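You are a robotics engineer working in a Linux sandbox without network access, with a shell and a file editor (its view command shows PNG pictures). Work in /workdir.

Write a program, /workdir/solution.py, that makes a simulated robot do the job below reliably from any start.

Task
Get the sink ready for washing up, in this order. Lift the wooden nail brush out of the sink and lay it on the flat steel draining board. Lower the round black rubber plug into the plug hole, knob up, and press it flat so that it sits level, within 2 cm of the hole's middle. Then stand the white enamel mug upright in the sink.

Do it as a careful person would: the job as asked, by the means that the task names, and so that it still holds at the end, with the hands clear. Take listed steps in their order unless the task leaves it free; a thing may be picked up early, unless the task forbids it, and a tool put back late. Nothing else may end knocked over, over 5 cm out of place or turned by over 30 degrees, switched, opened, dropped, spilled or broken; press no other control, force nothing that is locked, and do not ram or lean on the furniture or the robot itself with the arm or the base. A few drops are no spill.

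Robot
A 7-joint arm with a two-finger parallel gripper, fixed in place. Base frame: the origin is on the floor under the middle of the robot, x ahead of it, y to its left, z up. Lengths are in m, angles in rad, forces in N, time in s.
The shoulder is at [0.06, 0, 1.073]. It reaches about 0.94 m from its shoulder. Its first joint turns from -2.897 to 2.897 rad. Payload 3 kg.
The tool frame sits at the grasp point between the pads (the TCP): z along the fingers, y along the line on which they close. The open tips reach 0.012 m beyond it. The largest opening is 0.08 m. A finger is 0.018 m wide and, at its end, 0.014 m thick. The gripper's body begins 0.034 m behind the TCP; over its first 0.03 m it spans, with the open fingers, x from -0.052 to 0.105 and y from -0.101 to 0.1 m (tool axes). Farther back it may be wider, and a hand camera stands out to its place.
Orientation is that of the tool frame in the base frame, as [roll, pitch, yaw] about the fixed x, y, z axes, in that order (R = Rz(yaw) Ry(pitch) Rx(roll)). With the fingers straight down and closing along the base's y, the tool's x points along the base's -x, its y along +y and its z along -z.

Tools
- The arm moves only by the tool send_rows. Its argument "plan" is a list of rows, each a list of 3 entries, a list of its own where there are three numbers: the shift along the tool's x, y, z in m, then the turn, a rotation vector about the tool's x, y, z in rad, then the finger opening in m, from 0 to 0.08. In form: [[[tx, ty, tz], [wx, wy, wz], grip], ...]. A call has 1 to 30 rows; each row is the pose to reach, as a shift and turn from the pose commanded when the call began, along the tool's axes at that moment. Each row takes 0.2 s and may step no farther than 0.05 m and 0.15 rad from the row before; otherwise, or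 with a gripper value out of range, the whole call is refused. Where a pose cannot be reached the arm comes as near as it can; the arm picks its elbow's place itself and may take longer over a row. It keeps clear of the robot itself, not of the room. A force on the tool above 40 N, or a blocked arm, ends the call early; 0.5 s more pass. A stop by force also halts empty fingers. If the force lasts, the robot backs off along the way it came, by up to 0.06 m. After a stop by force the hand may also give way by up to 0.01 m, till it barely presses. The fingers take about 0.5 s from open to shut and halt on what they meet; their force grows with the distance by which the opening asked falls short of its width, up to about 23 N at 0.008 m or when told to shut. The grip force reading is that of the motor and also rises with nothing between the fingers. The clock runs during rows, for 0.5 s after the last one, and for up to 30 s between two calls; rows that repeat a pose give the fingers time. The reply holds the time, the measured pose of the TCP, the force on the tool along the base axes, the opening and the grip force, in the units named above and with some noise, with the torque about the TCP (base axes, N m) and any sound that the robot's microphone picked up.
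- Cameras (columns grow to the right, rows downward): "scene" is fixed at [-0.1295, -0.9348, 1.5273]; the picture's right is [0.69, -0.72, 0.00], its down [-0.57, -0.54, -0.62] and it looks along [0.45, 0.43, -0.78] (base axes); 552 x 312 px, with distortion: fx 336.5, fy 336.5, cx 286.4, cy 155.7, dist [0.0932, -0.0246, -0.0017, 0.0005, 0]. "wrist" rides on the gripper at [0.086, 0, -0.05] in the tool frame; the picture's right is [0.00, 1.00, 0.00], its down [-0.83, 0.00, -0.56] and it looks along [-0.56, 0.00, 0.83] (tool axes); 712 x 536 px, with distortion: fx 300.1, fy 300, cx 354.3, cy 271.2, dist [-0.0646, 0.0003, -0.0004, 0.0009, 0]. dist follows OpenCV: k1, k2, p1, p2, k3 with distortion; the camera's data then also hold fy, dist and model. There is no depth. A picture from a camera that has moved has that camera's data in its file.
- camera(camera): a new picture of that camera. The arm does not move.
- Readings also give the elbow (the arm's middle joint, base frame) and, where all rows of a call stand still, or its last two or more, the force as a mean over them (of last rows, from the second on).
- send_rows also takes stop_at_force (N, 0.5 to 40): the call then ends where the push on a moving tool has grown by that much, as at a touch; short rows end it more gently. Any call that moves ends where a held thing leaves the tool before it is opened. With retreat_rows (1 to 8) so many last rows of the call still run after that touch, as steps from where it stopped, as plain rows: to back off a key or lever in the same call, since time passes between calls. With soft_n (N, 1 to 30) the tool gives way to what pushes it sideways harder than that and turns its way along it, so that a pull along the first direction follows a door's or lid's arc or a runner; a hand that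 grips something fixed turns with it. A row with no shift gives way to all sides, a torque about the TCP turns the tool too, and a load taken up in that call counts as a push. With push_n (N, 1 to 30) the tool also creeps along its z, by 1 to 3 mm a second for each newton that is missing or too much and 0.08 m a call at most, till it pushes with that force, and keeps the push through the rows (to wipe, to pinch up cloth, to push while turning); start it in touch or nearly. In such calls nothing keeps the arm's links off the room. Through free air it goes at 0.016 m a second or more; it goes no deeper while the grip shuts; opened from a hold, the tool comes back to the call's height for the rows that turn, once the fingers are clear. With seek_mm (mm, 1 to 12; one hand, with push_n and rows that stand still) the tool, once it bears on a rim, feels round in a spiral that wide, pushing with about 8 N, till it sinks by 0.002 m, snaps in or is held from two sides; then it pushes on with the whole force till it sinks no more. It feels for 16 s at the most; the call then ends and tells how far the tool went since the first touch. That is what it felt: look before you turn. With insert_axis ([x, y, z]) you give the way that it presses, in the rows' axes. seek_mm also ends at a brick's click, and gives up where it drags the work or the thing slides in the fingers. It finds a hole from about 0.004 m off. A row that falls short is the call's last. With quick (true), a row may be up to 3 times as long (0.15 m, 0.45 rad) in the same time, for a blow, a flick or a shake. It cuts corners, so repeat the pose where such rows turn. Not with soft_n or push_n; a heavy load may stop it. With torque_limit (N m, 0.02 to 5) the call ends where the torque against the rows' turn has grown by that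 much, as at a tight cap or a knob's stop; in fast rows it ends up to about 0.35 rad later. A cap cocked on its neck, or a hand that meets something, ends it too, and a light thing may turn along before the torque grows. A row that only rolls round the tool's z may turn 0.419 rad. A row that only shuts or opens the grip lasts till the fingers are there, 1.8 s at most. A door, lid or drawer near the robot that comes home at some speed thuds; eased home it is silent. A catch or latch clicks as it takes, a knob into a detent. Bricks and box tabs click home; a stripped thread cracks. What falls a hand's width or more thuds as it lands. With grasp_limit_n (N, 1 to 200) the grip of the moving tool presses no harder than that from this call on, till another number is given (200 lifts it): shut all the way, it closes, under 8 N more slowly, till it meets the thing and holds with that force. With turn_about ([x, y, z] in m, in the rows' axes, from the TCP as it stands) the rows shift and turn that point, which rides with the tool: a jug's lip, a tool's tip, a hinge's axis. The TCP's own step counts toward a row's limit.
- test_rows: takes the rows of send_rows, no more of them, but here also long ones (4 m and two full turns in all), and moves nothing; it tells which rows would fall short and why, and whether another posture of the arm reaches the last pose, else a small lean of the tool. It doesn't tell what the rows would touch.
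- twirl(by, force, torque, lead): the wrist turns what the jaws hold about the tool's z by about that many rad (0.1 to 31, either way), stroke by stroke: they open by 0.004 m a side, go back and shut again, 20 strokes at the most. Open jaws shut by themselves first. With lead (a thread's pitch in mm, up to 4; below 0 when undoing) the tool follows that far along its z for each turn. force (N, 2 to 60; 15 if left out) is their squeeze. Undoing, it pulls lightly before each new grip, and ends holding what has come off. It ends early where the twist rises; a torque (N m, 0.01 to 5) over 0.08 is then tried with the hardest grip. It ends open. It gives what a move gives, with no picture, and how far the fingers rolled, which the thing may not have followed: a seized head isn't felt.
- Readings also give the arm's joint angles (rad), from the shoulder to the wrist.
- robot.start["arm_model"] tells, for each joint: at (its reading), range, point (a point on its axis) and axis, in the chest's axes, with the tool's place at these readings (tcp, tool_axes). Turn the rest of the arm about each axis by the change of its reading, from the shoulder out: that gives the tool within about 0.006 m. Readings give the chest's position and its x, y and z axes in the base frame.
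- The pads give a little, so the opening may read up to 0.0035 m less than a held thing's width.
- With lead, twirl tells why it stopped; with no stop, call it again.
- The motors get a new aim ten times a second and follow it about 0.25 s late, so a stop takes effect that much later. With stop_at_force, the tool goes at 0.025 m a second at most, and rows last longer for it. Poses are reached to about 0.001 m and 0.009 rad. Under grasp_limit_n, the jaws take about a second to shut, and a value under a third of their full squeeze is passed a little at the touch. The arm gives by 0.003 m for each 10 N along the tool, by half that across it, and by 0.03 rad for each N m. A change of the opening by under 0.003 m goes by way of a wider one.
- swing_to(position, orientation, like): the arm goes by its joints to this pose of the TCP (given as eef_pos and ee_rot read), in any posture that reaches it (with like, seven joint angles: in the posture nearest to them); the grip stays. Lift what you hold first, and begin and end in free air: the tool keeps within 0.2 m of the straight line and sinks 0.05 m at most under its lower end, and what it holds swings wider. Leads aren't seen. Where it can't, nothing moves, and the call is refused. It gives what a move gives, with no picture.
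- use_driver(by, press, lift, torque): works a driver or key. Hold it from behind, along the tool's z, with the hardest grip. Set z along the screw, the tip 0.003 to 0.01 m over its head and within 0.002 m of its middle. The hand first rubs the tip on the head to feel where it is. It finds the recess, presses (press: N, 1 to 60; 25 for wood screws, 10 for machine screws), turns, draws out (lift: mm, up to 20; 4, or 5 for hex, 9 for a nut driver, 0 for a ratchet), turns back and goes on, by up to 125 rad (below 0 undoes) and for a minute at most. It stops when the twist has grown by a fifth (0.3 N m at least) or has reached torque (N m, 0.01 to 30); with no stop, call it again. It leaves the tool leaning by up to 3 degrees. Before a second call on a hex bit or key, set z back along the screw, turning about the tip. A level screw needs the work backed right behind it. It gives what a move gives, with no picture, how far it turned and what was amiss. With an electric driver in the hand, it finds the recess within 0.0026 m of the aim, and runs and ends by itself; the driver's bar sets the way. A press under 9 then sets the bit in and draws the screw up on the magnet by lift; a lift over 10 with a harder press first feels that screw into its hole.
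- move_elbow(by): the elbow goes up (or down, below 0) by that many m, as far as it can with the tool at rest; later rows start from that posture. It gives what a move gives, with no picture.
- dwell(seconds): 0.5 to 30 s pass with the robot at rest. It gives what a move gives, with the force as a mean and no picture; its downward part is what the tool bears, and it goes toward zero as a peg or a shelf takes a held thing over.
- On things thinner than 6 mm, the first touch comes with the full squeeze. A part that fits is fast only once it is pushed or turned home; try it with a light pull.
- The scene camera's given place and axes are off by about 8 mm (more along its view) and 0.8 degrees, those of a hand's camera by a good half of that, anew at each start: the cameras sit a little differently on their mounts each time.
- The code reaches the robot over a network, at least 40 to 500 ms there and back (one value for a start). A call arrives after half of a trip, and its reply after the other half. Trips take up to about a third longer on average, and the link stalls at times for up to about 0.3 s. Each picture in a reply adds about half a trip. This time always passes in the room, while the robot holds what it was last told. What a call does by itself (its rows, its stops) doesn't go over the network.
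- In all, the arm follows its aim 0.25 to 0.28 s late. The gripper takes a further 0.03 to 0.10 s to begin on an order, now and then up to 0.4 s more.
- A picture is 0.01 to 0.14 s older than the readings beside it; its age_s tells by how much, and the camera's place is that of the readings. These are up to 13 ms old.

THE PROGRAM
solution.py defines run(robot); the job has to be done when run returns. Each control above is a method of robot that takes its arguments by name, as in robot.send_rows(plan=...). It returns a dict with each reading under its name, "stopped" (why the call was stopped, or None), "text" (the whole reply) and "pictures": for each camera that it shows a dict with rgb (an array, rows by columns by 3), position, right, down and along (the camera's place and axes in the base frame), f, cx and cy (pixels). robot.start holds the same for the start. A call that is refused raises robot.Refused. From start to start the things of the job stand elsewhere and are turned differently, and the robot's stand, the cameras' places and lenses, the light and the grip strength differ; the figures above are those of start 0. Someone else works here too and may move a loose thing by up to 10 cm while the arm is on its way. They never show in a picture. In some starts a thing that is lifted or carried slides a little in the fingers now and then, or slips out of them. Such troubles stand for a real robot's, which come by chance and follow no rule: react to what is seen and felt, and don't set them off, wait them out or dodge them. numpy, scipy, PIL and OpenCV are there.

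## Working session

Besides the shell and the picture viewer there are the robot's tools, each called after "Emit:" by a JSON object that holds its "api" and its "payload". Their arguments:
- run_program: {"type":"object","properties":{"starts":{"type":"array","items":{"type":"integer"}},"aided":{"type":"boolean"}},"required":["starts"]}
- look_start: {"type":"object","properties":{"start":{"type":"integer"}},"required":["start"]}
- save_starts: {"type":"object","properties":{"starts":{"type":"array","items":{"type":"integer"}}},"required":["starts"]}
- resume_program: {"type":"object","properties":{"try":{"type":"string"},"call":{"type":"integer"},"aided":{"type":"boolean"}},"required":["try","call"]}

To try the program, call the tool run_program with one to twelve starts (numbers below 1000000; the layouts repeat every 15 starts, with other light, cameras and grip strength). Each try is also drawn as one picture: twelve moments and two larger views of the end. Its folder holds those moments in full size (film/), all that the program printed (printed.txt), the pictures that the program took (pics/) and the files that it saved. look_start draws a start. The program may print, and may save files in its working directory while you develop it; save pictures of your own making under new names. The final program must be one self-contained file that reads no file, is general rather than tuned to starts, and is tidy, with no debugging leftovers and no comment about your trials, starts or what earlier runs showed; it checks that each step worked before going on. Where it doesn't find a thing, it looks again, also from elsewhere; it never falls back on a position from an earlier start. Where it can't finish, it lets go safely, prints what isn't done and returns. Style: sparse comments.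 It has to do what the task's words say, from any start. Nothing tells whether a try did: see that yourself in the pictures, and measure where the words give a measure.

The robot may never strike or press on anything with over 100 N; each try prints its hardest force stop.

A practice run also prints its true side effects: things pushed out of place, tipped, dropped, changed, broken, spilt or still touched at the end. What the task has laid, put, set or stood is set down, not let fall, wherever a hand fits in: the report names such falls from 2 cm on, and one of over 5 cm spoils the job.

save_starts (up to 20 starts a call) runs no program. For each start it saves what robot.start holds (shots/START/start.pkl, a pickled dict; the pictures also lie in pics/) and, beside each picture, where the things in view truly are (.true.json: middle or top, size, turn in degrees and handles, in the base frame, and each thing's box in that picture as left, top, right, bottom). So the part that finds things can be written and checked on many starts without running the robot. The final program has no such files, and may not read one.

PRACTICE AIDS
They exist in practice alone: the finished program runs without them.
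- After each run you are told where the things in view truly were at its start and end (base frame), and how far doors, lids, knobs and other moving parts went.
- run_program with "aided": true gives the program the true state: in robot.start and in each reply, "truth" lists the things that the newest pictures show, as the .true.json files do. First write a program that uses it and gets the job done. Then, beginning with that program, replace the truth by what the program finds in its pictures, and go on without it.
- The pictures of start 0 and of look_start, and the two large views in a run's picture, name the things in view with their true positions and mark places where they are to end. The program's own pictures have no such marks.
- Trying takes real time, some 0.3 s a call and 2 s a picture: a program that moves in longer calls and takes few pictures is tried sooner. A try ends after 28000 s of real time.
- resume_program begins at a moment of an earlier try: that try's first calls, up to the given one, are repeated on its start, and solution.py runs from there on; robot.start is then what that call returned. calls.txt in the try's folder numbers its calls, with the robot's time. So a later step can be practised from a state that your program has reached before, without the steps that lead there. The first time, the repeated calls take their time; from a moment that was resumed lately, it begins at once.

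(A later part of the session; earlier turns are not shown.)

```bash
cd /workdir; cat dev/main.py
```

```text
"""Ready the sink: brush onto the draining board, plug into the plug hole, mug into the basin.

The sink is found in the pictures first; all further work is in its frame: the origin under the
basin's middle, u towards the draining board, v towards the wall, z up from the room's floor.
A thing's pose is (u, v, z of its foot, yaw). The hand's is (u, v, z, heading, pitch, roll), the
heading being the way its camera faces.
"""
import heapq
import itertools

import cv2
import numpy as np
from scipy.ndimage import map_coordinates
from scipy.optimize import least_squares
from scipy.spatial.transform import Rotation

PI = np.pi
UP = np.array([0.0, 0.0, 1.0])
RISE = np.array([0.0, 0.0, 1.0, 0.0, 0.0, 0.0])
TOOL_DOWN = np.diag([-1.0, 1.0, -1.0])
OPEN = 0.08

COUNTER_Z, FLOOR_Z = 0.794, 0.640
HOLE = np.array([0.0, -0.012, 0.632])
BOARD = ((0.32, 0.68), (-0.26, 0.17), COUNTER_Z)
BASIN = ((-0.26, 0.26), (-0.18, 0.16), FLOOR_Z)
BOARD_FLAT = ((0.346, 0.656), (-0.232, 0.118))
BASIN_FLAT = ((-0.24, 0.24), (-0.15, 0.14))

# Upright solids: u, v, yaw, half length, half width, corner radius, foot, top.
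FITTINGS = [
    (0.095, 0.124, 1.067, 0.095, 0.012, 0.012, 0.924, 0.978),   # spout
    (0.133, 0.290, 0.0, 0.058, 0.046, 0.0, 0.79, 0.965),        # tap block
    (0.175, 0.215, 0.0, 0.075, 0.040, 0.02, 0.88, 0.99),        # tap and lever
    (0.313, 0.218, 0.0, 0.112, 0.064, 0.01, 0.79, 0.86),        # sponge tray
    (0.545, 0.240, 0.0, 0.125, 0.040, 0.04, 0.79, 1.04),        # bottles
    (-0.21, 0.360, 0.0, 0.200, 0.200, 0.0, 0.985, 2.0),         # window
    (0.000, 0.360, 1.067, 0.190, 0.035, 0.0, 0.985, 2.0),       # its open sash
    (0.150, 0.500, 0.0, 0.900, 0.205, 0.0, 0.0, 2.0),           # wall
    (-0.60, 0.050, 0.0, 0.235, 0.300, 0.0, 0.0, 1.0),           # dish rack
]

# Hue, its spread and least saturation.
WOOD, SPONGE, TEAL = (30, 9, 0.33), (57, 9, 0.25), (168, 12, 0.4)

DISC_HEIGHT, DISC_TOP, DISC_FOOT = 0.0064, 0.0298, 0.0293
KNOB_HEIGHT, KNOB_RADIUS = 0.0252, 0.0095
RIM_HEIGHT, RIM_RADIUS = 0.0785, 0.0418
TIPS_ON_DISC = 0.0205


class Mishap(Exception):
    """A step went wrong and may be tried again."""


class Stuck(Exception):
    """The job cannot go on."""


# ---------------------------------------------------------------- geometry

def turn(angle):
    return Rotation.from_euler('z', angle).as_matrix()


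def unit(v):
    return v / np.linalg.norm(v, axis=-1, keepdims=True)


def bearing(v):
    return np.arctan2(v[1], v[0])


def spokes(angles):
    return np.stack([np.cos(angles), np.sin(angles), np.zeros_like(angles)], -1)


def circle(n):
    return spokes(np.arange(n) * 2 * PI / n)


def apart(a, b):
    return np.linalg.norm(a[..., :2] - b[..., :2], axis=-1)


def combinations(*values):
    return np.array(list(itertools.product(*values)), float)


def both_ways(*values):
    return (0, *values, *np.negative(values))


def hand_pose(u, v, z, heading=90, pitch=0):
    return np.array([u, v, z, np.radians(heading), np.radians(pitch), 0.0])


def tool_axes(pose):
    return Rotation.from_euler('ZYX', pose[..., 3:]).as_matrix() @ TOOL_DOWN


def outline_distance(du, dv, length, width, corner):
    a, b = np.abs(du) - length + corner, np.abs(dv) - width + corner
    return np.hypot(np.maximum(a, 0), np.maximum(b, 0)) + np.minimum(np.maximum(a, b), 0) - corner


def around(place, reach):
    return (place[0] - reach, place[0] + reach), (place[1] - reach, place[1] + reach), place[2]


def solid_distance(points, solid):
    u, v, yaw, length, width, corner, foot, top = solid
    local = (points - (u, v, 0)) @ turn(yaw)
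    side = outline_distance(local[..., 0], local[..., 1], length, width, corner)
    height = np.maximum(foot - local[..., 2], local[..., 2] - top)
    return np.hypot(np.maximum(side, 0), np.maximum(height, 0)) + np.minimum(np.maximum(side, height), 0)


def sink_distance(points):
    """Level faces count 8 mm lower than they are, since their height is known so well."""
    u, v, z = np.moveaxis(points, -1, 0)
    rise = np.clip((z - FLOOR_Z) / (COUNTER_Z - FLOOR_Z), 0, 1) ** 0.6
    wall = outline_distance(u, v + 0.01, 0.255 + 0.05 * rise, 0.165 + 0.04 * rise, 0.05 + 0.06 * rise)
    return np.maximum(z - COUNTER_Z + 0.008, np.minimum(-wall, z - FLOOR_Z + 0.008))


def within(points, area, margin=0.0):
    return all(np.all((points[..., i] > area[i][0] + margin) & (points[..., i] < area[i][1] - margin)) for i in (0, 1))


def hand_balls(opening):
    """The fingers (the first twelve), palm, camera and wrist as balls: x, y, z in the tool's axes, and radius."""
    fingers = [(x, side * (opening / 2 + y), z, 0) for x in (-0.009, 0.009) for side in (-1, 1)
               for y, z in ((0, 0.013), (0.014, 0.013), (0.02, -0.012))]
    palm = combinations((-0.033, 0.033), np.linspace(-0.101, 0.101, 9), (-0.034, -0.067, -0.1), (0,))
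    ends = combinations((0,), (-0.101, 0.101), (-0.034, -0.067, -0.1), (0,))
    camera = combinations((-0.052, 0.07, 0.105), (-0.025, 0.025), (-0.034, -0.07), (0,))
    wrist = [(0, 0, z, 0.054) for z in np.arange(-0.13, -0.28, -0.028)] + [(0, -0.06, -0.13, 0.035)]
    return np.vstack([fingers, palm, ends, camera, wrist])


def strides(a, b):
    """The way between two hand poses in m, a turn counted by how far it carries the palm's ends."""
    return np.linalg.norm((b - a) * (1, 1, 1, 0.12, 0.2, 0.2), axis=-1)


# ---------------------------------------------------------------- pictures

def blur(image, sigma):
    return cv2.GaussianBlur(image, (0, 0), sigma)


def disc(radius):
    return cv2.getStructuringElement(cv2.MORPH_ELLIPSE, (2 * radius + 1,) * 2)


def hue_match(rgb, hue, spread, saturation):
    h, s, v = cv2.split(cv2.cvtColor(blur(rgb, 0.8) / 255, cv2.COLOR_RGB2HSV))
    return (np.clip(2 - np.abs(h - hue) / spread, 0, 1) * np.clip((s - saturation) / 0.1, 0, 1)
            * np.clip((v - 0.12) / 0.1, 0, 1))


def soft(x, knee):
    """Squash into -1..1; what is not seen counts as nothing."""
    return np.nan_to_num(x / (np.abs(x) + knee))


def average(values, weights):
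    return (values * weights).sum(-1) / np.maximum(weights.sum(-1), 1)


class View:
    """A picture, with its camera's pose in the frame that axes and origin give."""

    def __init__(self, picture, axes=np.eye(3), origin=np.zeros(3)):
        self.rgb = np.asarray(picture['rgb'], np.float32)
        self.log = np.log(self.rgb + 8)
        self.grey = blur(self.log.mean(2), 0.7)
        self.blue = blur(self.log[..., 2] - self.log[..., 0], 0.8)
        self.wood = hue_match(self.rgb, *WOOD)
        self.focal = np.array([picture['f'], picture.get('fy', picture['f'])])
        self.centre = np.array([picture['cx'], picture['cy']])
        self.dist = np.array(picture.get('dist', np.zeros(5)), float)
        self.given = (axes.T @ (np.array(picture['position']) - origin),
                      axes.T @ np.array([picture[k] for k in ('right', 'down', 'along')]).T)
        self.eye, self.axes = self.given

    def mounted(self, mount):
        """Correct the given pose by a shift and a turn in the camera's axes."""
        eye, axes = self.given
        self.eye, self.axes = eye + axes @ mount[:3], axes @ Rotation.from_rotvec(mount[3:]).as_matrix()
        return self

    def without_hand(self, pose, opening):
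        mask, axes = np.zeros(self.grey.shape, np.uint8), tool_axes(pose)
        for side in (-1, 1):
            finger = [(x, side * (opening / 2 - 0.003 + y), z) for x in (-0.012, 0.013)
                      for y, z in ((0, 0.015), (0.021, 0.015), (0, -0.03), (0.033, -0.03))]
            corners = self.project(pose[:3] + np.array(finger) @ axes.T, limit=9)
            cv2.fillConvexPoly(mask, cv2.convexHull(np.int32(corners)), 1)
        mask[int(self.project(pose[:3] - 0.03 * axes[:, 2])[1]):] = 1
        for image in (self.grey, self.blue, self.wood):
            image[cv2.dilate(mask, disc(8)) > 0] = np.nan
        return self

    def project(self, points, limit=None):
        d = (points - self.eye) @ self.axes
        depth = np.maximum(d[..., 2], 1e-3)
        x, y = d[..., 0] / depth, d[..., 1] / depth
        k1, k2, p1, p2, k3 = self.dist
        r2 = x * x + y * y
        gain = 1 + r2 * (k1 + r2 * (k2 + r2 * k3))
        lens = np.stack([x * gain + 2 * p1 * x * y + p2 * (r2 + 2 * x * x),
                         y * gain + 2 * p2 * x * y + p1 * (r2 + 2 * y * y)], -1)
        valid = r2 < (limit or 1.7 * np.sum((self.centre / self.focal) ** 2))
        return np.where(valid[..., None], lens * self.focal + self.centre, -1e3)

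    def sample(self, image, points):
        pixels = self.project(points)
        return map_coordinates(image, [pixels[..., 1], pixels[..., 0]], order=1, cval=np.nan)

    def step(self, image, points, outward):
        return self.sample(image, points + outward) - self.sample(image, points - outward)

    def passes(self, points, centres):
        """How near the lines of sight to the points pass by the centres."""
        return np.linalg.norm(np.cross(centres - self.eye, unit(points - self.eye)), axis=-1)

    def from_above(self, image, middle, half, cell):
        """The image drawn on a level square round middle, and which of its cells are seen."""
        line = np.arange(-round(half / cell), round(half / cell) + 1) * cell
        pixels = self.project(np.stack(np.meshgrid(line, line, 0.0), -1)[:, :, 0] + middle).astype(np.float32)
        drawn = cv2.remap(image, pixels, None, cv2.INTER_LINEAR)
        seen = np.all((pixels > 1) & (pixels < np.array(image.shape[1::-1]) - 2), -1)
        return np.nan_to_num(drawn), seen & np.isfinite(np.atleast_3d(drawn)[..., 0])


# ---------------------------------------------------------------- finding the sink

def sink_edges():
    """Points on the counter's outline and the basin's rim, with the angles of their normals."""
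    rows = [(u, -0.272, PI / 2) for u in np.arange(-0.35, 0.7, 0.03)]
    rows += [(u, v, 0) for u in (-0.36, 0.69) for v in np.arange(-0.25, 0.2, 0.03)]
    rows += [(u, -0.222, PI / 2) for u in np.arange(-0.2, 0.21, 0.03)]
    rows += [(u, 0.205, PI / 2) for u in np.arange(-0.2, 0.15, 0.03)]
    rows += [(u, v, 0) for u in (-0.315, 0.312) for v in np.arange(-0.11, 0.13, 0.015)]
    for u, v, first in ((0.2, -0.11, -PI / 2), (-0.2, -0.11, PI), (-0.2, 0.09, PI / 2)):
        rows += [(u + 0.113 * np.cos(a), v + 0.113 * np.sin(a), a) for a in first + np.linspace(0.15, 1.42, 10)]
    return np.array(rows)


def match_sink(views):
    """Yaw and origin of a sink that faces the robot, and how far that match leads all others."""
    half, cell = 1.6, 0.005
    marks = [(WOOD, (0.0, 0.0, 0.67)), (WOOD, (0.133, 0.25, 0.87)),
             (SPONGE, (0.32, 0.215, 0.84)), (TEAL, (0.46, 0.23, 0.92))]
    grain, colours = 0, [0] * len(marks)
    for view in views:
        image, seen = view.from_above(blur(view.log, 0.7), UP * COUNTER_Z, half, cell)
        slope = cv2.Sobel(image, -1, 1, 0) + 1j * cv2.Sobel(image, -1, 0, 1)
        way = (slope ** 2).mean(2) / (blur((abs(slope) ** 2).mean(2), 2.5) + 0.1) * cv2.erode(np.uint8(seen), disc(2))
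        grain = grain + blur(way.real, 1.5) + 1j * blur(way.imag, 1.5)
        for i, (hue, place) in enumerate(marks):
            match, seen = view.from_above(hue_match(view.rgb, *hue), UP * place[2], half, cell)
            match = blur(match * seen, 2)
            colours[i] += blur(cv2.dilate(np.clip(2 * match - 3 * blur(match, 16), 0, 1), disc(3)), 2)

    yaws = np.radians(np.arange(-180, 180, 1.5))
    offsets = combinations(np.arange(-0.75, 0.4, 0.015), np.arange(0.35, 1.0, 0.015))

    def read(layer, yaw, points):
        own, shift = [np.rint(np.dot(p, turn(yaw)[:2, :2].T) / cell).astype(int) @ (1, len(layer)) for p in (points, offsets)]
        return layer.take(layer.size // 2 + np.add.outer(shift, own), mode='clip')

    edges = sink_edges()
    scores = np.array([(read(grain, yaw, edges[:, :2]) @ np.exp(-2j * (edges[:, 2] + yaw))).real / len(edges)
                       + 0.15 * sum(read(layer, yaw, place[:2]) for layer, (_, place) in zip(colours, marks))
                       for yaw in yaws])
    k, i = np.unravel_index(scores.argmax(), scores.shape)
    others = (np.cos(yaws - yaws[k]) < np.cos(0.15))[:, None] | (apart(offsets, offsets[i]) > 0.1)
    return yaws[k], turn(yaws[k]) @ np.r_[offsets[i], 0], scores[k, i] - scores[others].max()


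def front_skew(view):
    """The angle by which the lines along the counter's front differ from the u axis."""
    def sharpness(angle):
        band = combinations(np.arange(-0.32, -0.18, 0.001), np.arange(-0.2, 0.62, 0.004), (COUNTER_Z,))[:, [1, 0, 2]]
        across = soft(view.step(view.grey, band @ turn(angle).T, (0, 0.001, 0)), 0.15)
        return np.sum(across.reshape(140, -1).mean(1) ** 2)

    return max(np.radians(np.arange(-6, 6.1, 0.2)), key=sharpness)


def find_strainer(view, guess, reach):
    """The middle of the twelve slots in the plug hole, and how clearly they show."""
    cell, radius = 0.0005, 0.026
    patch, seen = view.from_above(view.grey, guess, reach + radius, cell)
    seen = np.float32(seen)
    detail = (patch - blur(patch * seen, 6) / np.maximum(blur(seen, 6), 1e-3)) * seen
    detail /= np.sqrt(blur(detail ** 2, 6) + 0.02 ** 2)
    n = round(radius / cell)
    v, u = np.mgrid[-n:n + 1, -n:n + 1] * cell
    weight = np.clip((np.hypot(u, v) - 0.009) / 0.003, 0, 1) * np.clip((0.025 - np.hypot(u, v)) / 0.003, 0, 1)
    slots = np.float32(-weight * np.cos(12 * np.arctan2(v, u)) / weight.sum())
    match = cv2.matchTemplate(detail, slots, cv2.TM_CCORR)
    i, j = np.add(np.unravel_index(match[1:-1, 1:-1].argmax(), match[2:, 2:].shape), 1)
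    shift = [(a - c) / min(2 * (a - 2 * b + c), -1e-9) for a, b, c in (match[i, j - 1:j + 2], match[i - 1:i + 2, j])]
    return guess + cell * np.r_[np.clip(shift, -1, 1) + (j, i) - len(match) // 2, 0], match[i, j]


def calibrate(sightings, guess):
    """The hole's place and the hand camera's mount that best explain all sightings of the strainer."""
    def errors(q):
        hole = guess + np.r_[q[:2], 0]
        misses = [(view.mounted(q[2:]).project(hole) - pixel) * clarity / 0.2 for view, pixel, clarity in sightings]
        return np.concatenate(misses + [q / np.repeat([0.1, 0.0045, 0.007], [2, 3, 3])])

    fit = least_squares(errors, np.zeros(8), x_scale=0.001).x
    fit = least_squares(errors, fit, loss='soft_l1', f_scale=2, x_scale=0.001).x
    return guess + np.r_[fit[:2], 0], fit[2:]


# ---------------------------------------------------------------- finding the things

def climb(score, pose, steps, halvings=5):
    moves = combinations(*[(0, -s, s) if s else (0,) for s in steps])
    for _ in range(halvings):
        for _ in range(8):
            values = score(pose + moves)
            pose = pose + moves[values.argmax()]
            if values.argmax() == 0:
                break
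        moves = moves / 2
    return pose, values.max()


class Thing:
    """A loose thing. score() rates poses by the contrast across its edges, looking width to each side."""
< truncated lines 340-608 >
...ther[k], path + [k]))
        return None

    def send(self, rows, **options):
        """Returns whether a touch that was asked for ended the rows."""
        try:
            self.reply = self.robot.send_rows(plan=rows, **options)
        except self.robot.Refused as refusal:
            raise Mishap(f'a move was refused: {refusal}')
        stopped = self.reply['stopped'] or ''
        if self.held and ('left the tool' in stopped or self.reply['opening'] < self.held.widths[0]):
            lost = self.held
            self.let_go()
            lost.pose = None
            raise Mishap(f'the {lost.name} slipped out of the fingers')
        if stopped and 'as was asked' not in stopped and 'left the tool' not in stopped:
            raise Mishap(stopped)
        return 'as was asked' in stopped

    def glide(self, goal, pace=0.028, guard=None):
        """Go straight, pace m a row; with guard, stop at that force and return True."""
        start = self.pose
        count = int(max(np.linalg.norm(goal[:3] - start[:3]) / pace, np.linalg.norm(goal[3:] - start[3:]) / 0.085)) + 1
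        if count > 28:
            return self.glide((start + goal) / 2, pace, guard) or self.glide(goal, pace, guard)
        share = np.arange(1, count + 1) / count
        if guard is None:
            share -= 0.38 * np.sin(2 * PI * share) / (2 * PI)
        poses, axes = start + np.outer(np.r_[share, 1], goal - start), tool_axes(start)
        rows = [[((pose[:3] - start[:3]) @ axes).tolist(), Rotation.from_matrix(axes.T @ tool_axes(pose)).as_rotvec().tolist(),
                 self.command] for pose in poses]
        touched = self.send(rows, **({} if guard is None else {'stop_at_force': guard}))
        if guard is None and strides(self.pose, goal) > 0.015:
            raise Mishap('the arm fell short of its aim')
        return touched

    def move(self, goal):
        path = self.route(goal, 0.02)
        if path is None:
            path = self.route(goal, 0.008)
        if path is None:
            raise Mishap('there is no clear way for the hand')
        for pose in path:
            self.glide(pose)

    def settle(self, goal):
        for _ in range(4):
            if strides(self.pose, goal) > 0.0005:
                self.glide(goal)

    def lift(self, height):
        self.glide(self.pose + height * RISE, pace=0.012)

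    def touch_down(self, expected, force=3.5, pace=0.0015):
        """Lower till the hand bears on something; returns how far above the expected pose that is."""
        for _ in range(5):
            before = self.pose[2]
            touched = self.glide(expected - 0.008 * RISE, pace, force)
            above = self.pose[2] - expected[2]
            if not touched or above < 0.002 or before - self.pose[2] < 0.001:
                break
        return above

    def grip(self, opening):
        self.command = opening
        self.send([[[0, 0, 0], [0, 0, 0], opening]] * 2)

    def hold(self, thing):
        """From now on the thing rides with the hand."""
        pose = self.pose
        points = (thing.surface() - pose[:3]) @ tool_axes(pose)
        self.held, self.load = thing, np.c_[points, np.zeros(len(points))]
        self.offset = (thing.pose[:3] - pose[:3]) @ turn(pose[3])

    def held_place(self):
        return self.pose[:3] + turn(self.pose[3]) @ self.offset

    def holding_at(self, place, heading):
        """The hand pose that brings the held thing to the place."""
        return np.r_[place - turn(heading) @ self.offset, heading, self.pose[4], 0.0]

    def let_go(self):
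        thing, place = self.held, self.held_place()
        thing.area = BASIN if place[0] < BOARD[0][0] else BOARD
        thing.pose = np.r_[place, self.pose[3]]
        self.held, self.load = None, np.zeros((0, 4))
        self.grip(thing.opening)


# ---------------------------------------------------------------- the job

SURVEY = hand_pose(0.2, -0.18, 1.08)
LOOKOUTS = {
    BOARD: [hand_pose(0.5, -0.15, 1.05), hand_pose(0.42, -0.06, 1.0, 30), hand_pose(0.56, -0.12, 1.0, 150),
            hand_pose(0.48, -0.02, 1.0, 90), hand_pose(0.56, -0.2, 0.96, 90)],
    BASIN: [hand_pose(0.0, -0.11, 0.9), hand_pose(0.1, -0.07, 0.8, 110), hand_pose(-0.1, -0.07, 0.8, 70),
            hand_pose(-0.03, -0.06, 0.79, 180), hand_pose(-0.02, -0.06, 0.79, 10)],
}
BESIDE_HOLE = np.array([0.09, -0.055, FLOOR_Z])


class Job:
    def __init__(self, robot):
        self.robot = robot
        self.brush, self.plug, self.mug = Brush(BASIN), Plug(BOARD), Mug(BOARD)
        self.arm = Arm(robot, [self.brush, self.plug, self.mug])
        self.sightings, self.mount = [], np.zeros(6)

    def picture(self, camera='wrist'):
        return self.robot.camera(camera=camera)['pictures'][camera]

    def view(self, picture):
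        return View(picture, self.arm.axes, self.arm.origin).mounted(self.mount)

    def look(self, picture=None):
        return self.view(picture or self.picture()).without_hand(self.arm.pose, self.arm.reply['opening'])

    def sight_hole(self, picture, reach=0.02):
        """Each sight of the strainer refines the sink's place and the camera's mount."""
        arm, view = self.arm, self.look(picture)
        place, clarity = find_strainer(view, HOLE, reach)
        if clarity < 0.22:
            return False
        self.sightings.append((View(picture), view.project(place), clarity))
        hole, self.mount = calibrate(self.sightings, arm.origin + arm.axes @ place)
        arm.origin = hole - arm.axes @ HOLE
        return True

    def spot(self, thing, view, area=None):
        area = area or thing.area
        pose, score = thing.find(view, area)
        if pose is None:
            return False
        expected = thing.pose is not None and apart(pose, thing.pose) < 0.01
        if score < thing.sure * (0.75 if expected else 1):
            return False
        thing.area = area
        thing.seen(view, pose)
        return True

    def search(self, thing):
        """Look for it where it last was and then in the other part of the sink, from several sides."""
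        areas = sorted(LOOKOUTS, key=lambda area: area is not thing.area)
        self.arm.grip(OPEN)
        for k in range(len(LOOKOUTS[BOARD])):
            for area in areas:
                try:
                    self.arm.move(LOOKOUTS[area][k])
                except Mishap:
                    continue
                if self.spot(thing, self.look(), area):
                    return
        raise Stuck(f'the {thing.name} is nowhere to be seen')

    def survey(self):
        arm, start = self.arm, self.arm.pose
        views = [View(picture) for picture in self.robot.start['pictures'].values()]
        for swing in (0.7, -0.7, 1.4, None):
            yaw, origin, lead = match_sink(views)
            if lead > 0.12:
                break
            if swing is None:
                raise Stuck('the sink is nowhere to be seen')
            arm.glide(np.r_[start[:3], arm.easiest_heading(start[:3]) + swing, 0, 0])
            views += [View(self.picture()), View(self.picture('scene'))]
        arm.axes, arm.origin = turn(yaw), origin

        arm.move(SURVEY)
        picture = self.picture()
        arm.axes = arm.axes @ turn(front_skew(self.look(picture)))
        for lookout in (hand_pose(0.0, -0.16, 1.0), hand_pose(0.05, -0.14, 0.95, 120), None):
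            if self.sight_hole(picture, reach=0.08):
                break
            if lookout is None:
                raise Stuck('the plug hole is nowhere to be seen')
            arm.move(lookout)
            picture = self.picture()

        views = [self.look(picture)]
        arm.move(LOOKOUTS[BOARD][0])
        views.append(self.look())
        for thing in (self.plug, self.mug):
            if not any([self.spot(thing, view) for view in views]):
                self.search(thing)

        for pose in (LOOKOUTS[BASIN][0], hand_pose(-0.02, -0.07, 0.78, 20), hand_pose(0.0, -0.07, 0.78, 170)):
            arm.move(pose)
            picture = self.picture()
            self.sight_hole(picture)
            self.spot(self.brush, self.look(picture))

    def pick(self, thing):
        arm = self.arm
        if thing.pose is None:
            self.search(thing)
        arm.grip(OPEN)
        for _ in range(6):
            believed = thing.pose
            grasp = arm.choose(*thing.grasps(), thing.hover, thing.opening, thing)
            arm.move(grasp + (thing.hover + 0.08 * max(-grasp[4], 0)) * RISE)
            if not self.spot(thing, self.look()):
                self.search(thing)
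            elif apart(thing.pose, believed) < 0.008 and abs(np.sin(thing.pose[3] - believed[3])) < 0.15:
                break
        else:
            raise Mishap(f'the {thing.name} does not stay in one place')

        grasp = arm.choose(*thing.grasps(), thing.hover, thing.opening, thing)
        arm.grip(thing.opening)
        arm.move(grasp + thing.hover * RISE)
        if thing is self.plug:
            arm.settle(grasp + 0.025 * RISE)
            blocked = abs(arm.touch_down(grasp)) > 0.007
            arm.settle(arm.pose + 0.0015 * RISE)
        else:
            blocked = arm.glide(grasp, 0.004, guard=4) and arm.glide(grasp, 0.002, guard=4)
        if blocked:
            raise Mishap(f'the fingers met something on the way down to the {thing.name}')
        arm.grip(0.0)
        if not thing.widths[0] < arm.reply['opening'] < thing.widths[1]:
            raise Mishap(f'the fingers missed the {thing.name}')

        if thing is not self.mug:
            across = spokes(arm.pose[3] + PI / 2)
            thing.pose = np.r_[thing.pose[:3] - across * ((thing.pose[:3] - arm.pose[:3]) @ across), arm.pose[3]]
        arm.hold(thing)
        arm.lift(0.035)

    def free_spot(self, area):
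        """A hand pose that stands the held thing on the flat of the area, well away from the rest."""
        arm = self.arm
        flat, favourite = (BOARD_FLAT, (0.42, -0.04)) if area is BOARD else (BASIN_FLAT, (0.14, -0.04))
        others = [s for thing in arm.things if thing is not arm.held for s in thing.solids()]
        others.append((*HOLE[:2], 0, 0.045, 0.045, 0.045, HOLE[2], FLOOR_Z + 0.03))
        poses, costs = [], []
        for u, v, heading in combinations(np.arange(*flat[0], 0.02), np.arange(*flat[1], 0.02), np.radians((0, 45, 90, 135, 180))):
            pose = arm.holding_at((u, v, area[2]), heading)
            points = pose[:3] + arm.load[:, :3] @ tool_axes(pose).T
            if within(points, flat, 0.015):
                gap = min(solid_distance(points, solid).min() for solid in others)
                if gap > 0.02:
                    poses.append(pose)
                    costs.append(8 * max(0.07 - gap, 0) + 2 * np.hypot(u - favourite[0], v - favourite[1]))
        return arm.choose(np.reshape(poses, (-1, 6)), np.array(costs), 0.06)

    def put_down(self, pose):
        arm, thing = self.arm, self.arm.held
        arm.move(pose + 0.03 * RISE)
        above = arm.touch_down(pose, pace=0.002)
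        if above > 0.002:
            above = arm.touch_down(pose, force=7)
        if above > 0.018:
            arm.lift(0.03)
            raise Mishap(f'something is in the way under the {thing.name}')
        arm.let_go()
        thing.pose[2] = thing.area[2]
        arm.lift(thing.hover)
        arm.grip(OPEN)
        if not self.spot(thing, self.look()):
            self.search(thing)

    def lay_brush(self):
        self.pick(self.brush)
        self.put_down(self.free_spot(BOARD))
        if not self.brush_is_laid():
            raise Mishap('the brush did not stay on the draining board')

    def brush_is_laid(self):
        return self.brush.area is BOARD and within(self.brush.surface(), BOARD_FLAT)

    def bring_plug(self):
        """End beside the hole with the plug level in the fingers; if it has shifted, stand it down and take it anew."""
        arm, plug = self.arm, self.plug
        for last in (False, False, True):
            self.pick(plug)
            arm.move(arm.holding_at(BESIDE_HOLE + 0.04 * UP, PI / 2))
            picture = self.picture()
            self.sight_hole(picture)
            foot, fit = plug.find_held(self.view(picture), arm.held_place())
            if abs(arm.pose[4]) < 0.05 and (last or fit > 0.72 and apart(foot, arm.held_place()) < 0.0018):
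                if apart(foot, arm.held_place()) < 0.003:
                    arm.offset = (foot - arm.pose[:3]) @ turn(arm.pose[3])
                return
            self.put_down(arm.holding_at(BESIDE_HOLE, PI / 2))
        raise Mishap('the plug cannot be held level')

    def fit_plug(self):
        arm = self.arm
        self.bring_plug()
        arm.move(np.r_[arm.holding_at(HOLE + 0.07 * UP, PI / 2)[:4], 0, 0])
        self.sight_hole(self.picture())
        for shift in 0.0015 * np.r_[[(0, 0, 0)], circle(4)]:
            seat = np.r_[arm.holding_at(HOLE + shift, PI / 2)[:4], 0, 0]
            arm.settle(seat + 0.016 * RISE)
            if arm.touch_down(seat, force=3, pace=0.001) < 0.005:
                break
        arm.let_go()

        pressed = np.r_[arm.pose[:2], HOLE[2] + TIPS_ON_DISC, arm.pose[3:]]
        proud = arm.touch_down(pressed, force=14, pace=0.001)
        arm.lift(0.06)
        arm.grip(OPEN)
        view = self.look()
        if abs(proud) > 0.002 or not self.plug_is_seated(view):
            if not self.spot(self.plug, view):
                self.plug.pose = None
            raise Mishap('the plug does not sit flat in the hole')

    def plug_is_seated(self, view):
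        pose, score = self.plug.find(view, around(HOLE, 0.02))
        return pose is not None and score > 0.35 and apart(pose, HOLE) < 0.004

    def stand_mug(self):
        self.pick(self.mug)
        self.put_down(self.free_spot(BASIN))
        if self.mug.area is not BASIN:
            raise Mishap('the mug is not in the sink')

    def recover(self):
        """Leave the hand empty and a little above where it was."""
        arm = self.arm
        if arm.held:
            area = BASIN if arm.held_place()[0] < BOARD[0][0] else BOARD
            self.put_down(self.free_spot(area))
        else:
            arm.grip(max(arm.command, min(arm.reply['opening'] + 0.025, OPEN)))
            if arm.clearance(arm.pose[None] + 0.05 * RISE)[0] > min(arm.clearance(arm.pose[None])[0], 0.005):
                arm.lift(0.05)

    def attempt(self, step):
        for _ in range(6):
            try:
                return step()
            except Mishap as mishap:
                print(f'Trying again: {mishap}.')
            try:
                self.recover()
            except Mishap as mishap:
                if self.arm.held:
                    raise Stuck(mishap)
        raise Stuck('it went wrong too often')


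def run(robot):
    job = Job(robot)
    steps = [job.survey, job.lay_brush, job.fit_plug, job.stand_mug]
    for step in steps:
        job.attempt(step)
    job.arm.move(SURVEY)
```

```bash
cd /workdir; cat dev/debug.py; ls runs | tail; cat runs/007_start0/trace.txt; cat runs/007_start0/printed.txt
```

```text
import pickle, time
_run = run
def run(robot):
    log, T, J = [('start', robot.start, None)], {}, {}
    def note(rep):
        for x in rep.get('truth', []) or []: T[x['name']] = x
    note(robot.start)
    out = open('trace.txt', 'w')
    def say(*a): print('%6.1f' % J['j'].arm.reply['time_s'], *a, file=out, flush=True)
    def true(name):
        x = T.get({'brush': 'nail brush', 'plug': 'sink plug', 'mug': 'enamel mug'}[name]); arm = J['j'].arm
        if not x: return None, 0
        c = np.array(x['centre']) - (0.016 * spokes(np.radians(x['yaw'])) if name == 'mug' else 0)
        return arm.axes.T @ (c - arm.origin), x['tilt']
    def wrap(cls, name, after):
        f = cls.__dict__[name]
        def g(self, *a, **k):
            t = time.process_time(); r = f(self, *a, **k); after(self, a, k, r, time.process_time() - t); return r
        setattr(cls, name, g); undo.append((cls, name, f))
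    undo = []
    P = lambda p: np.r_[np.round(p[:3], 4), np.round(np.degrees(p[3:]), 1)].tolist()
    wrap(Job, '__init__', lambda s, a, k, r, t: J.update(j=s))
    def picture(self, camera='wrist'):
        rep = self.robot.camera(camera=camera); note(rep)
        log.append((camera, rep, dict(pose=self.arm.pose, opening=self.arm.reply['opening'], axes=self.arm.axes, origin=self.arm.origin, mount=self.mount)))
        say('pic', len(log) - 1); return rep['pictures'][camera]
    undo.append((Job, 'picture', Job.picture)); Job.picture = picture
    wrap(Arm, 'glide', lambda s, a, k, r, t: say('glide', P(a[0]), 'err', ((s.pose - a[0]) * 1000).round(1).tolist(), 'TOUCH' if r else '', s.reply['contact_force'], s.reply['opening']))
    wrap(Arm, 'grip', lambda s, a, k, r, t: say('grip', a[0], s.reply['opening'], s.reply['grasp_force']))
    wrap(Arm, 'route', lambda s, a, k, r, t: (t > 0.5 or r is None) and say('route', a[1], None if r is None else len(r), 'cpu %.1f' % t))
    wrap(Arm, 'choose', lambda s, a, k, r, t: say('choose', P(r), 'cpu %.1f' % t))
    wrap(Arm, 'touch_down', lambda s, a, k, r, t: say('touch_down above %.1f' % (r * 1000)))
    def found(s, a, k, r, t):
        c, tilt = true(s.name)
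        say('find', s.name, None if r[0] is None else P(r[0]), '%.2f' % r[1], '' if c is None or r[0] is None else 'terr %s tilt %s' % (((r[0][:2] - c[:2]) * 1000).round(1), tilt), 'cpu %.1f' % t)
    wrap(Thing, 'find', found)
    def heldf(s, a, k, r, t):
        c, tilt = true('plug')
        say('held', ((r[0] - a[1]) * 1000).round(1), '%.2f' % r[1], '' if c is None else 'terr %s tilt %s' % (((r[0] - c + 0.0135 * UP) * 1000).round(1), tilt))
    wrap(Plug, 'find_held', heldf)
    def sighted(s, a, k, r, t):
        x = T.get('plug hole')
        say('hole', r, '%.2f' % s.sightings[-1][2] if r else '', (s.mount * 1000).round(1), '' if not x else 'terr %s' % ((HOLE - s.arm.axes.T @ (np.array(x['top']) - s.arm.origin)) * 1000).round(1))
    wrap(Job, 'sight_hole', sighted)
    wrap(Job, 'recover', lambda s, a, k, r, t: say('recovered'))
    try:
        _run(robot)
    finally:
        for c, n, f in undo: setattr(c, n, f)
        pickle.dump(log, open('log.pkl', 'wb'))
005_start2
005_start3
005_start4
005_start5
005_start6
005_start7
005_start8
005_start9
007_start0
007_start5
   5.6 glide [0.2, -0.18, 1.08, 90.0, 0.0, 0.0] err [-0.2, -0.6, -0.8, -0.2, 2.0, -3.6]  [-0.1, -0.8, 0.6] 0.0801
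   5.6 pic 1
   5.6 hole True 0.37 [0. 0. 0. 0. 0. 0.] terr [ 3.6 -5.8  0. ]
  10.5 glide [0.5, -0.15, 1.05, 90.0, 0.0, 0.0] err [-0.8, -0.1, -0.4, -2.2, -4.0, 3.6]  [0.5, -0.5, 0.0] 0.0801
  10.5 pic 2
  10.5 find plug [0.4314, -0.1342, 0.794, 0.0] 1.05 terr [-4.7  0.2] tilt 0 cpu 0.3
  10.5 find plug [0.4384, -0.1347, 0.794, 0.0] 0.89 terr [ 2.3 -0.3] tilt 0 cpu 0.4
  10.5 find mug [0.565, -0.1274, 0.794, 0.0] 0.50 terr [-9.2  3.6] tilt 0 cpu 0.2
  10.5 find mug [0.5726, -0.1284, 0.794, 0.0] 0.72 terr [-1.6  2.6] tilt 0 cpu 0.3
  16.5 glide [0.0, -0.11, 0.9, 90.0, 0.0, 0.0] err [0.6, -0.8, 1.4, 3.8, -4.0, -0.4]  [0.6, -0.5, 0.8] 0.0801
  16.5 pic 3
  16.5 hole True 0.40 [ 0.1  1.  -1.7 -6.3  3.8  6.7] terr [-1.4  1.1  0. ]
  16.5 find brush [-0.0005, -0.0007, 0.64, -0.7] 0.92 terr [-2.   1.1] tilt 0 cpu 0.1
  20.6 glide [-0.02, -0.07, 0.78, 20.0, 0.0, 0.0] err [-0.5, -1.1, -2.3, -5.4, 2.0, -7.6]  [1.1, 0.7, -0.6] 0.0801
  20.6 pic 4
  20.6 hole True 0.40 [-1.4 -0.9 -2.6 -5.5  3.5  7. ] terr [ 0.3 -1.5  0. ]
  20.6 find brush [0.0008, -0.001, 0.64, -0.4] 0.89 terr [ 0.9 -1.8] tilt 0 cpu 0.1
  24.9 glide [-0.0111, -0.0693, 0.7788, 94.8, 0.1, -0.2] err [0.7, 0.4, 0.1, 6.3, 1.0, -0.8]  [0.2, -0.4, 0.5] 0.0801
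  28.9 glide [0.0, -0.07, 0.78, 170.0, 0.0, 0.0] err [-0.1, -0.1, 0.2, -1.3, 0.0, -7.6]  [-0.2, 0.7, -0.5] 0.0801
  28.9 glide [0.0, -0.07, 0.78, 170.0, 0.0, 0.0] err [-0.1, -0.1, 0.2, -1.3, 0.0, -7.6]  [-0.2, 0.7, -0.5] 0.0801
  28.9 pic 5
  28.9 hole True 0.41 [-1.8 -1.6 -2.1 -6.2  5.5  7.3] terr [-0.3 -1.8  0. ]
  28.9 find brush [-0.0007, -0.0005, 0.64, -1.1] 0.92 terr [-1.1 -1.6] tilt 0 cpu 0.2
  30.4 grip 0.08 0.0801 0.1
  30.4 choose [-0.0007, -0.0005, 0.665, 178.9, 9.7, 0.0] cpu 0.0
  32.0 glide [-0.0007, -0.0005, 0.71, 178.9, 9.7, 0.0] err [-1.0, -1.1, -0.2, 1.0, 1.0, 5.6]  [-0.3, 0.3, -0.5] 0.0801
  32.0 pic 6
  32.0 find brush [0.0035, 0.0019, 0.64, 0.7] 0.82 terr [3.2 0.8] tilt 0 cpu 0.1
  32.0 choose [0.0035, 0.0019, 0.665, 180.7, 9.7, 0.0] cpu 0.0
  33.4 grip 0.068 0.0679 0.1
  34.4 glide [0.0035, 0.0019, 0.71, 180.7, 9.7, 0.0] err [0.7, 0.8, -0.8, 1.7, -8.0, 3.6]  [0.4, -0.2, 0.2] 0.0679
  37.5 glide [0.0035, 0.0019, 0.665, 180.7, 9.7, 0.0] err [-0.2, -0.4, 0.7, 1.7, 1.0, -3.6]  [-0.9, 0.2, -0.3] 0.0679
  38.7 grip 0.0 0.0356 22.8
  40.1 glide [0.0034, 0.0016, 0.7008, 180.8, 9.8, -0.2] err [-0.4, -0.1, 0.8, 0.0, 0.0, 0.0]  [-0.7, -0.3, -0.2] 0.0356
  40.1 choose [0.386, 0.0081, 0.8198, 90.0, 9.8, 0.0] cpu 0.0
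  40.1 route 0.02 3 cpu 0.9
  43.2 glide [0.003, -0.06, 0.7016, 180.8, 9.8, -0.2] err [0.2, -0.3, -0.8, -0.0, 0.0, 0.0]  [-0.3, -0.1, -0.9] 0.0356
  47.8 glide [0.386, 0.0081, 0.92, 90.0, 0.0, 0.0] err [-0.9, 0.3, 1.4, -1.2, 2.0, -4.6]  [-0.2, 0.2, 0.2] 0.0356
  49.1 glide [0.386, 0.0081, 0.8498, 90.0, 9.8, 0.0] err [-0.8, -0.5, 0.4, -3.2, 0.0, 1.6]  [-0.1, -0.1, -0.4] 0.0356
  53.2 glide [0.386, 0.0081, 0.8118, 90.0, 9.8, 0.0] err [1.3, 1.1, 7.8, -3.2, -2.0, 1.6] TOUCH [-1.2, 0.1, 0.8] 0.0356
  53.2 touch_down above -0.2
  54.3 grip 0.068 0.0679 0.0
  55.9 glide [0.3873, 0.0092, 0.8646, 89.8, 9.7, 0.1] err [0.2, -0.1, -0.2, 0.0, 0.0, 0.0]  [1.1, 0.8, 0.1] 0.0679
  57.1 grip 0.08 0.0796 0.0
  57.1 pic 7
  57.1 find brush [0.3889, 0.0126, 0.794, 88.2] 0.82 terr [1.7 0.8] tilt 0 cpu 0.1
  58.3 grip 0.08 0.0796 0.0
  58.3 choose [0.4384, -0.1347, 0.8145, 135.0, 0.0, 0.0] cpu 0.0
  61.1 glide [0.4384, -0.1347, 0.8595, 135.0, 0.0, 0.0] err [-0.8, -0.9, 0.0, 1.6, -4.0, -3.6]  [-0.6, -0.2, 0.7] 0.0796
  61.1 pic 8
  61.1 find plug [0.4416, -0.1387, 0.794, 0.0] 0.75 terr [ 1.7 -0.3] tilt 0 cpu 0.2
  61.1 choose [0.4416, -0.1387, 0.8145, 45.0, 0.0, 0.0] cpu 0.0
  62.9 grip 0.032 0.0324 0.0
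  67.4 glide [0.4416, -0.1387, 0.8595, 45.0, 0.0, 0.0] err [0.1, 0.1, 0.4, -1.8, 0.0, -3.6]  [0.6, 0.5, 0.6] 0.0324
  68.4 glide [0.4416, -0.1387, 0.8395, 45.0, 0.0, 0.0] err [-0.7, 0.2, -0.6, -1.8, 0.0, -3.6]  [0.4, -0.1, 0.0] 0.0324
  69.4 glide [0.4416, -0.1387, 0.8395, 45.0, 0.0, 0.0] err [1.1, -0.7, 0.0, 5.2, 0.0, 1.6]  [-0.2, 0.6, -0.3] 0.0324
  70.3 glide [0.4416, -0.1387, 0.8395, 45.0, 0.0, 0.0] err [0.1, 0.4, 0.0, -4.8, 0.0, 1.6]  [0.6, 0.5, 0.6] 0.0324
  71.3 glide [0.4416, -0.1387, 0.8395, 45.0, 0.0, 0.0] err [-0.0, 0.3, 0.0, 5.2, 0.0, 1.6]  [-0.3, 0.6, 0.0] 0.0324
  75.8 glide [0.4416, -0.1387, 0.8065, 45.0, 0.0, 0.0] err [-0.8, 0.1, 8.1, -3.8, 0.0, 1.6] TOUCH [0.3, 0.2, 0.4] 0.0324
  75.8 touch_down above 0.1
  76.8 glide [0.4408, -0.1386, 0.8161, 44.8, 0.0, 0.1] err [0.1, -0.1, -0.4, 0.0, 0.0, 0.0]  [-0.5, -0.1, -1.0] 0.0324
  77.9 grip 0.0 0.019 22.8
  79.3 glide [0.4409, -0.1387, 0.8506, 44.8, 0.0, 0.1] err [-0.1, -0.4, 0.8, -0.0, 0.0, 0.0]  [-0.7, -0.4, 0.1] 0.019
  82.6 glide [0.14, -0.07, 0.8514, 90.0, 0.0, 0.0] err [0.3, 0.3, -1.6, -3.2, 2.0, -0.6]  [0.7, 0.7, 0.3] 0.019
  84.6 glide [0.09, -0.0555, 0.7016, 90.0, 0.0, 0.0] err [0.6, -0.0, 1.4, 4.8, 0.0, 0.6]  [-0.1, -0.4, 0.4] 0.019
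  84.6 pic 9
  84.6 hole True 0.57 [ -0.6  -2.   -7.8 -11.    0.8   4.6] terr [-0.  -0.4  0. ]
  84.6 held [ 0.3 -0.4  0. ] 0.96 terr [ 0.5  0.6 -0.1] tilt 0
  86.6 glide [-0.0003, -0.06, 0.7236, 90.3, 0.0, 0.0] err [-1.4, -0.8, -0.8, 0.0, 2.0, 0.0]  [-0.1, 0.0, -0.3] 0.019
  87.7 glide [-0.0003, -0.0121, 0.7236, 90.0, 0.0, 0.0] err [0.9, 0.3, 0.1, -2.2, -5.0, -0.6]  [-0.1, 0.0, -0.6] 0.019
  87.7 pic 10
  87.7 hole True 0.63 [ -0.6  -2.1  -7.8 -11.4   0.5   5.7] terr [ 0.  -0.4  0. ]
  89.1 glide [-0.0003, -0.0121, 0.6696, 90.0, 0.0, 0.0] err [0.3, -0.5, 1.0, 1.8, 5.0, 1.6]  [0.1, 0.4, -0.3] 0.019
  90.1 glide [-0.0003, -0.0121, 0.6696, 90.0, 0.0, 0.0] err [0.5, -0.8, -0.2, 1.8, -3.0, -0.6]  [0.6, -0.4, -0.5] 0.019
  91.1 glide [-0.0003, -0.0121, 0.6696, 90.0, 0.0, 0.0] err [-0.8, 0.2, -0.1, 1.8, -5.0, -0.6]  [-0.9, 0.7, 0.0] 0.019
  92.0 glide [-0.0003, -0.0121, 0.6696, 90.0, 0.0, 0.0] err [-0.7, 0.3, -0.2, 1.8, 3.0, 1.6]  [-1.1, 0.2, -0.9] 0.019
  96.2 glide [-0.0003, -0.0121, 0.6456, 90.0, 0.0, 0.0] err [0.3, 0.0, 8.0, -7.2, 3.0, 1.6] TOUCH [-0.6, -0.5, 0.1] 0.019
  96.2 touch_down above 0.0
  97.4 grip 0.032 0.0327 0.1
  99.5 glide [0.0, -0.012, 0.6445, 89.6, 0.2, 0.1] err [-1.1, -0.1, 8.1, 0.0, 0.0, -1.0] TOUCH [-0.5, 1.2, 2.1] 0.0326
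  99.5 touch_down above 0.1
 101.3 glide [-0.0011, -0.0121, 0.7126, 89.6, 0.2, 0.0] err [1.0, -0.3, -1.1, 0.0, -0.0, 1.0]  [-0.9, -0.2, 0.0] 0.0327
 102.7 grip 0.08 0.0797 0.1
 102.7 pic 11
 102.7 find plug [0.0001, -0.0114, 0.632, 0.0] 1.00 terr [-0.5  1. ] tilt 0 cpu 0.1
 103.8 grip 0.08 0.0797 0.0
 103.8 choose [0.6009, -0.1567, 0.857, 45.0, 0.0, 0.0] cpu 0.0
 105.3 glide [-0.0003, -0.06, 0.74, 89.6, 0.2, 0.1] err [-0.4, 0.4, 1.7, 2.0, 0.0, 0.0]  [0.5, -0.4, 1.0] 0.0797
 110.8 glide [0.6009, -0.1567, 0.98, 45.0, 0.0, 0.0] err [-0.5, 1.0, 0.7, 3.2, 0.0, -0.4]  [-0.1, 0.2, -0.1] 0.0797
 112.2 glide [0.6009, -0.1567, 0.912, 45.0, 0.0, 0.0] err [0.0, -0.2, 0.0, -1.8, 0.0, -1.6]  [-0.2, -0.5, 0.1] 0.0797
 112.2 pic 12
 112.2 find mug [0.5784, -0.135, 0.794, 0.0] 0.65 terr [0.6 1.3] tilt 0 cpu 0.1
 112.2 choose [0.5984, -0.1696, 0.857, 30.0, 0.0, 0.0] cpu 0.0
 114.1 glide [0.5984, -0.1696, 0.912, 30.0, 0.0, 0.0] err [-1.1, 0.3, -0.3, -2.0, 0.0, 0.6]  [0.0, -0.1, -0.9] 0.0797
 114.1 pic 13
 114.1 find mug [0.5781, -0.1351, 0.794, 0.0] 0.62 terr [0.3 1.2] tilt 0 cpu 0.2
 114.1 choose [0.5981, -0.1698, 0.857, 30.0, 0.0, 0.0] cpu 0.0
 115.8 grip 0.034 0.034 0.0
 116.7 glide [0.5981, -0.1698, 0.912, 30.0, 0.0, 0.0] err [0.5, 0.2, 0.6, 0.0, 0.0, 0.4]  [-1.6, -0.4, -0.4] 0.034
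 120.3 glide [0.5981, -0.1698, 0.857, 30.0, 0.0, 0.0] err [1.4, -0.5, 0.5, 0.0, 0.0, 0.4]  [0.0, -0.6, -0.5] 0.034
 121.5 grip 0.0 0.0046 22.6
 122.8 glide [0.5996, -0.1702, 0.8926, 29.9, -0.1, 0.1] err [-1.1, -0.1, -1.4, 2.0, 4.0, -3.2]  [-0.7, -0.1, -0.9] 0.0046
 122.8 choose [0.1699, -0.0783, 0.7036, 45.0, 0.1, 0.0] cpu 0.0
 127.9 glide [0.1699, -0.12, 0.8912, 45.0, 0.1, 0.0] err [-0.9, 0.3, -0.9, -1.8, -2.0, -1.6]  [0.0, 0.7, -1.3] 0.0046
 129.9 glide [0.1699, -0.0783, 0.7336, 45.0, 0.1, 0.0] err [-0.4, 1.1, -0.8, -3.8, -4.0, -0.6]  [0.0, 0.3, -0.2] 0.0046
 134.0 glide [0.1699, -0.0783, 0.6956, 45.0, 0.1, 0.0] err [1.2, -0.3, 8.1, 3.2, 0.0, 1.6] TOUCH [-0.3, 0.1, 0.3] 0.0046
 134.0 touch_down above 0.1
 135.2 grip 0.034 0.0337 0.0
 137.0 glide [0.171, -0.0786, 0.7587, 45.2, 0.1, 0.1] err [0.3, -0.0, -1.2, 0.0, 0.0, 0.0]  [-0.7, 0.4, -0.4] 0.0337
 138.1 grip 0.08 0.0798 0.0
 138.1 pic 14
 138.1 find mug [0.1443, -0.0522, 0.64, 0.0] 0.57 terr [0.  0.4] tilt 0 cpu 0.2
 141.8 glide [0.2, -0.18, 1.08, 90.0, 0.0, 0.0] err [1.1, -1.2, 0.2, 3.8, -2.0, 0.6]  [0.5, -0.8, 0.2] 0.0798
```

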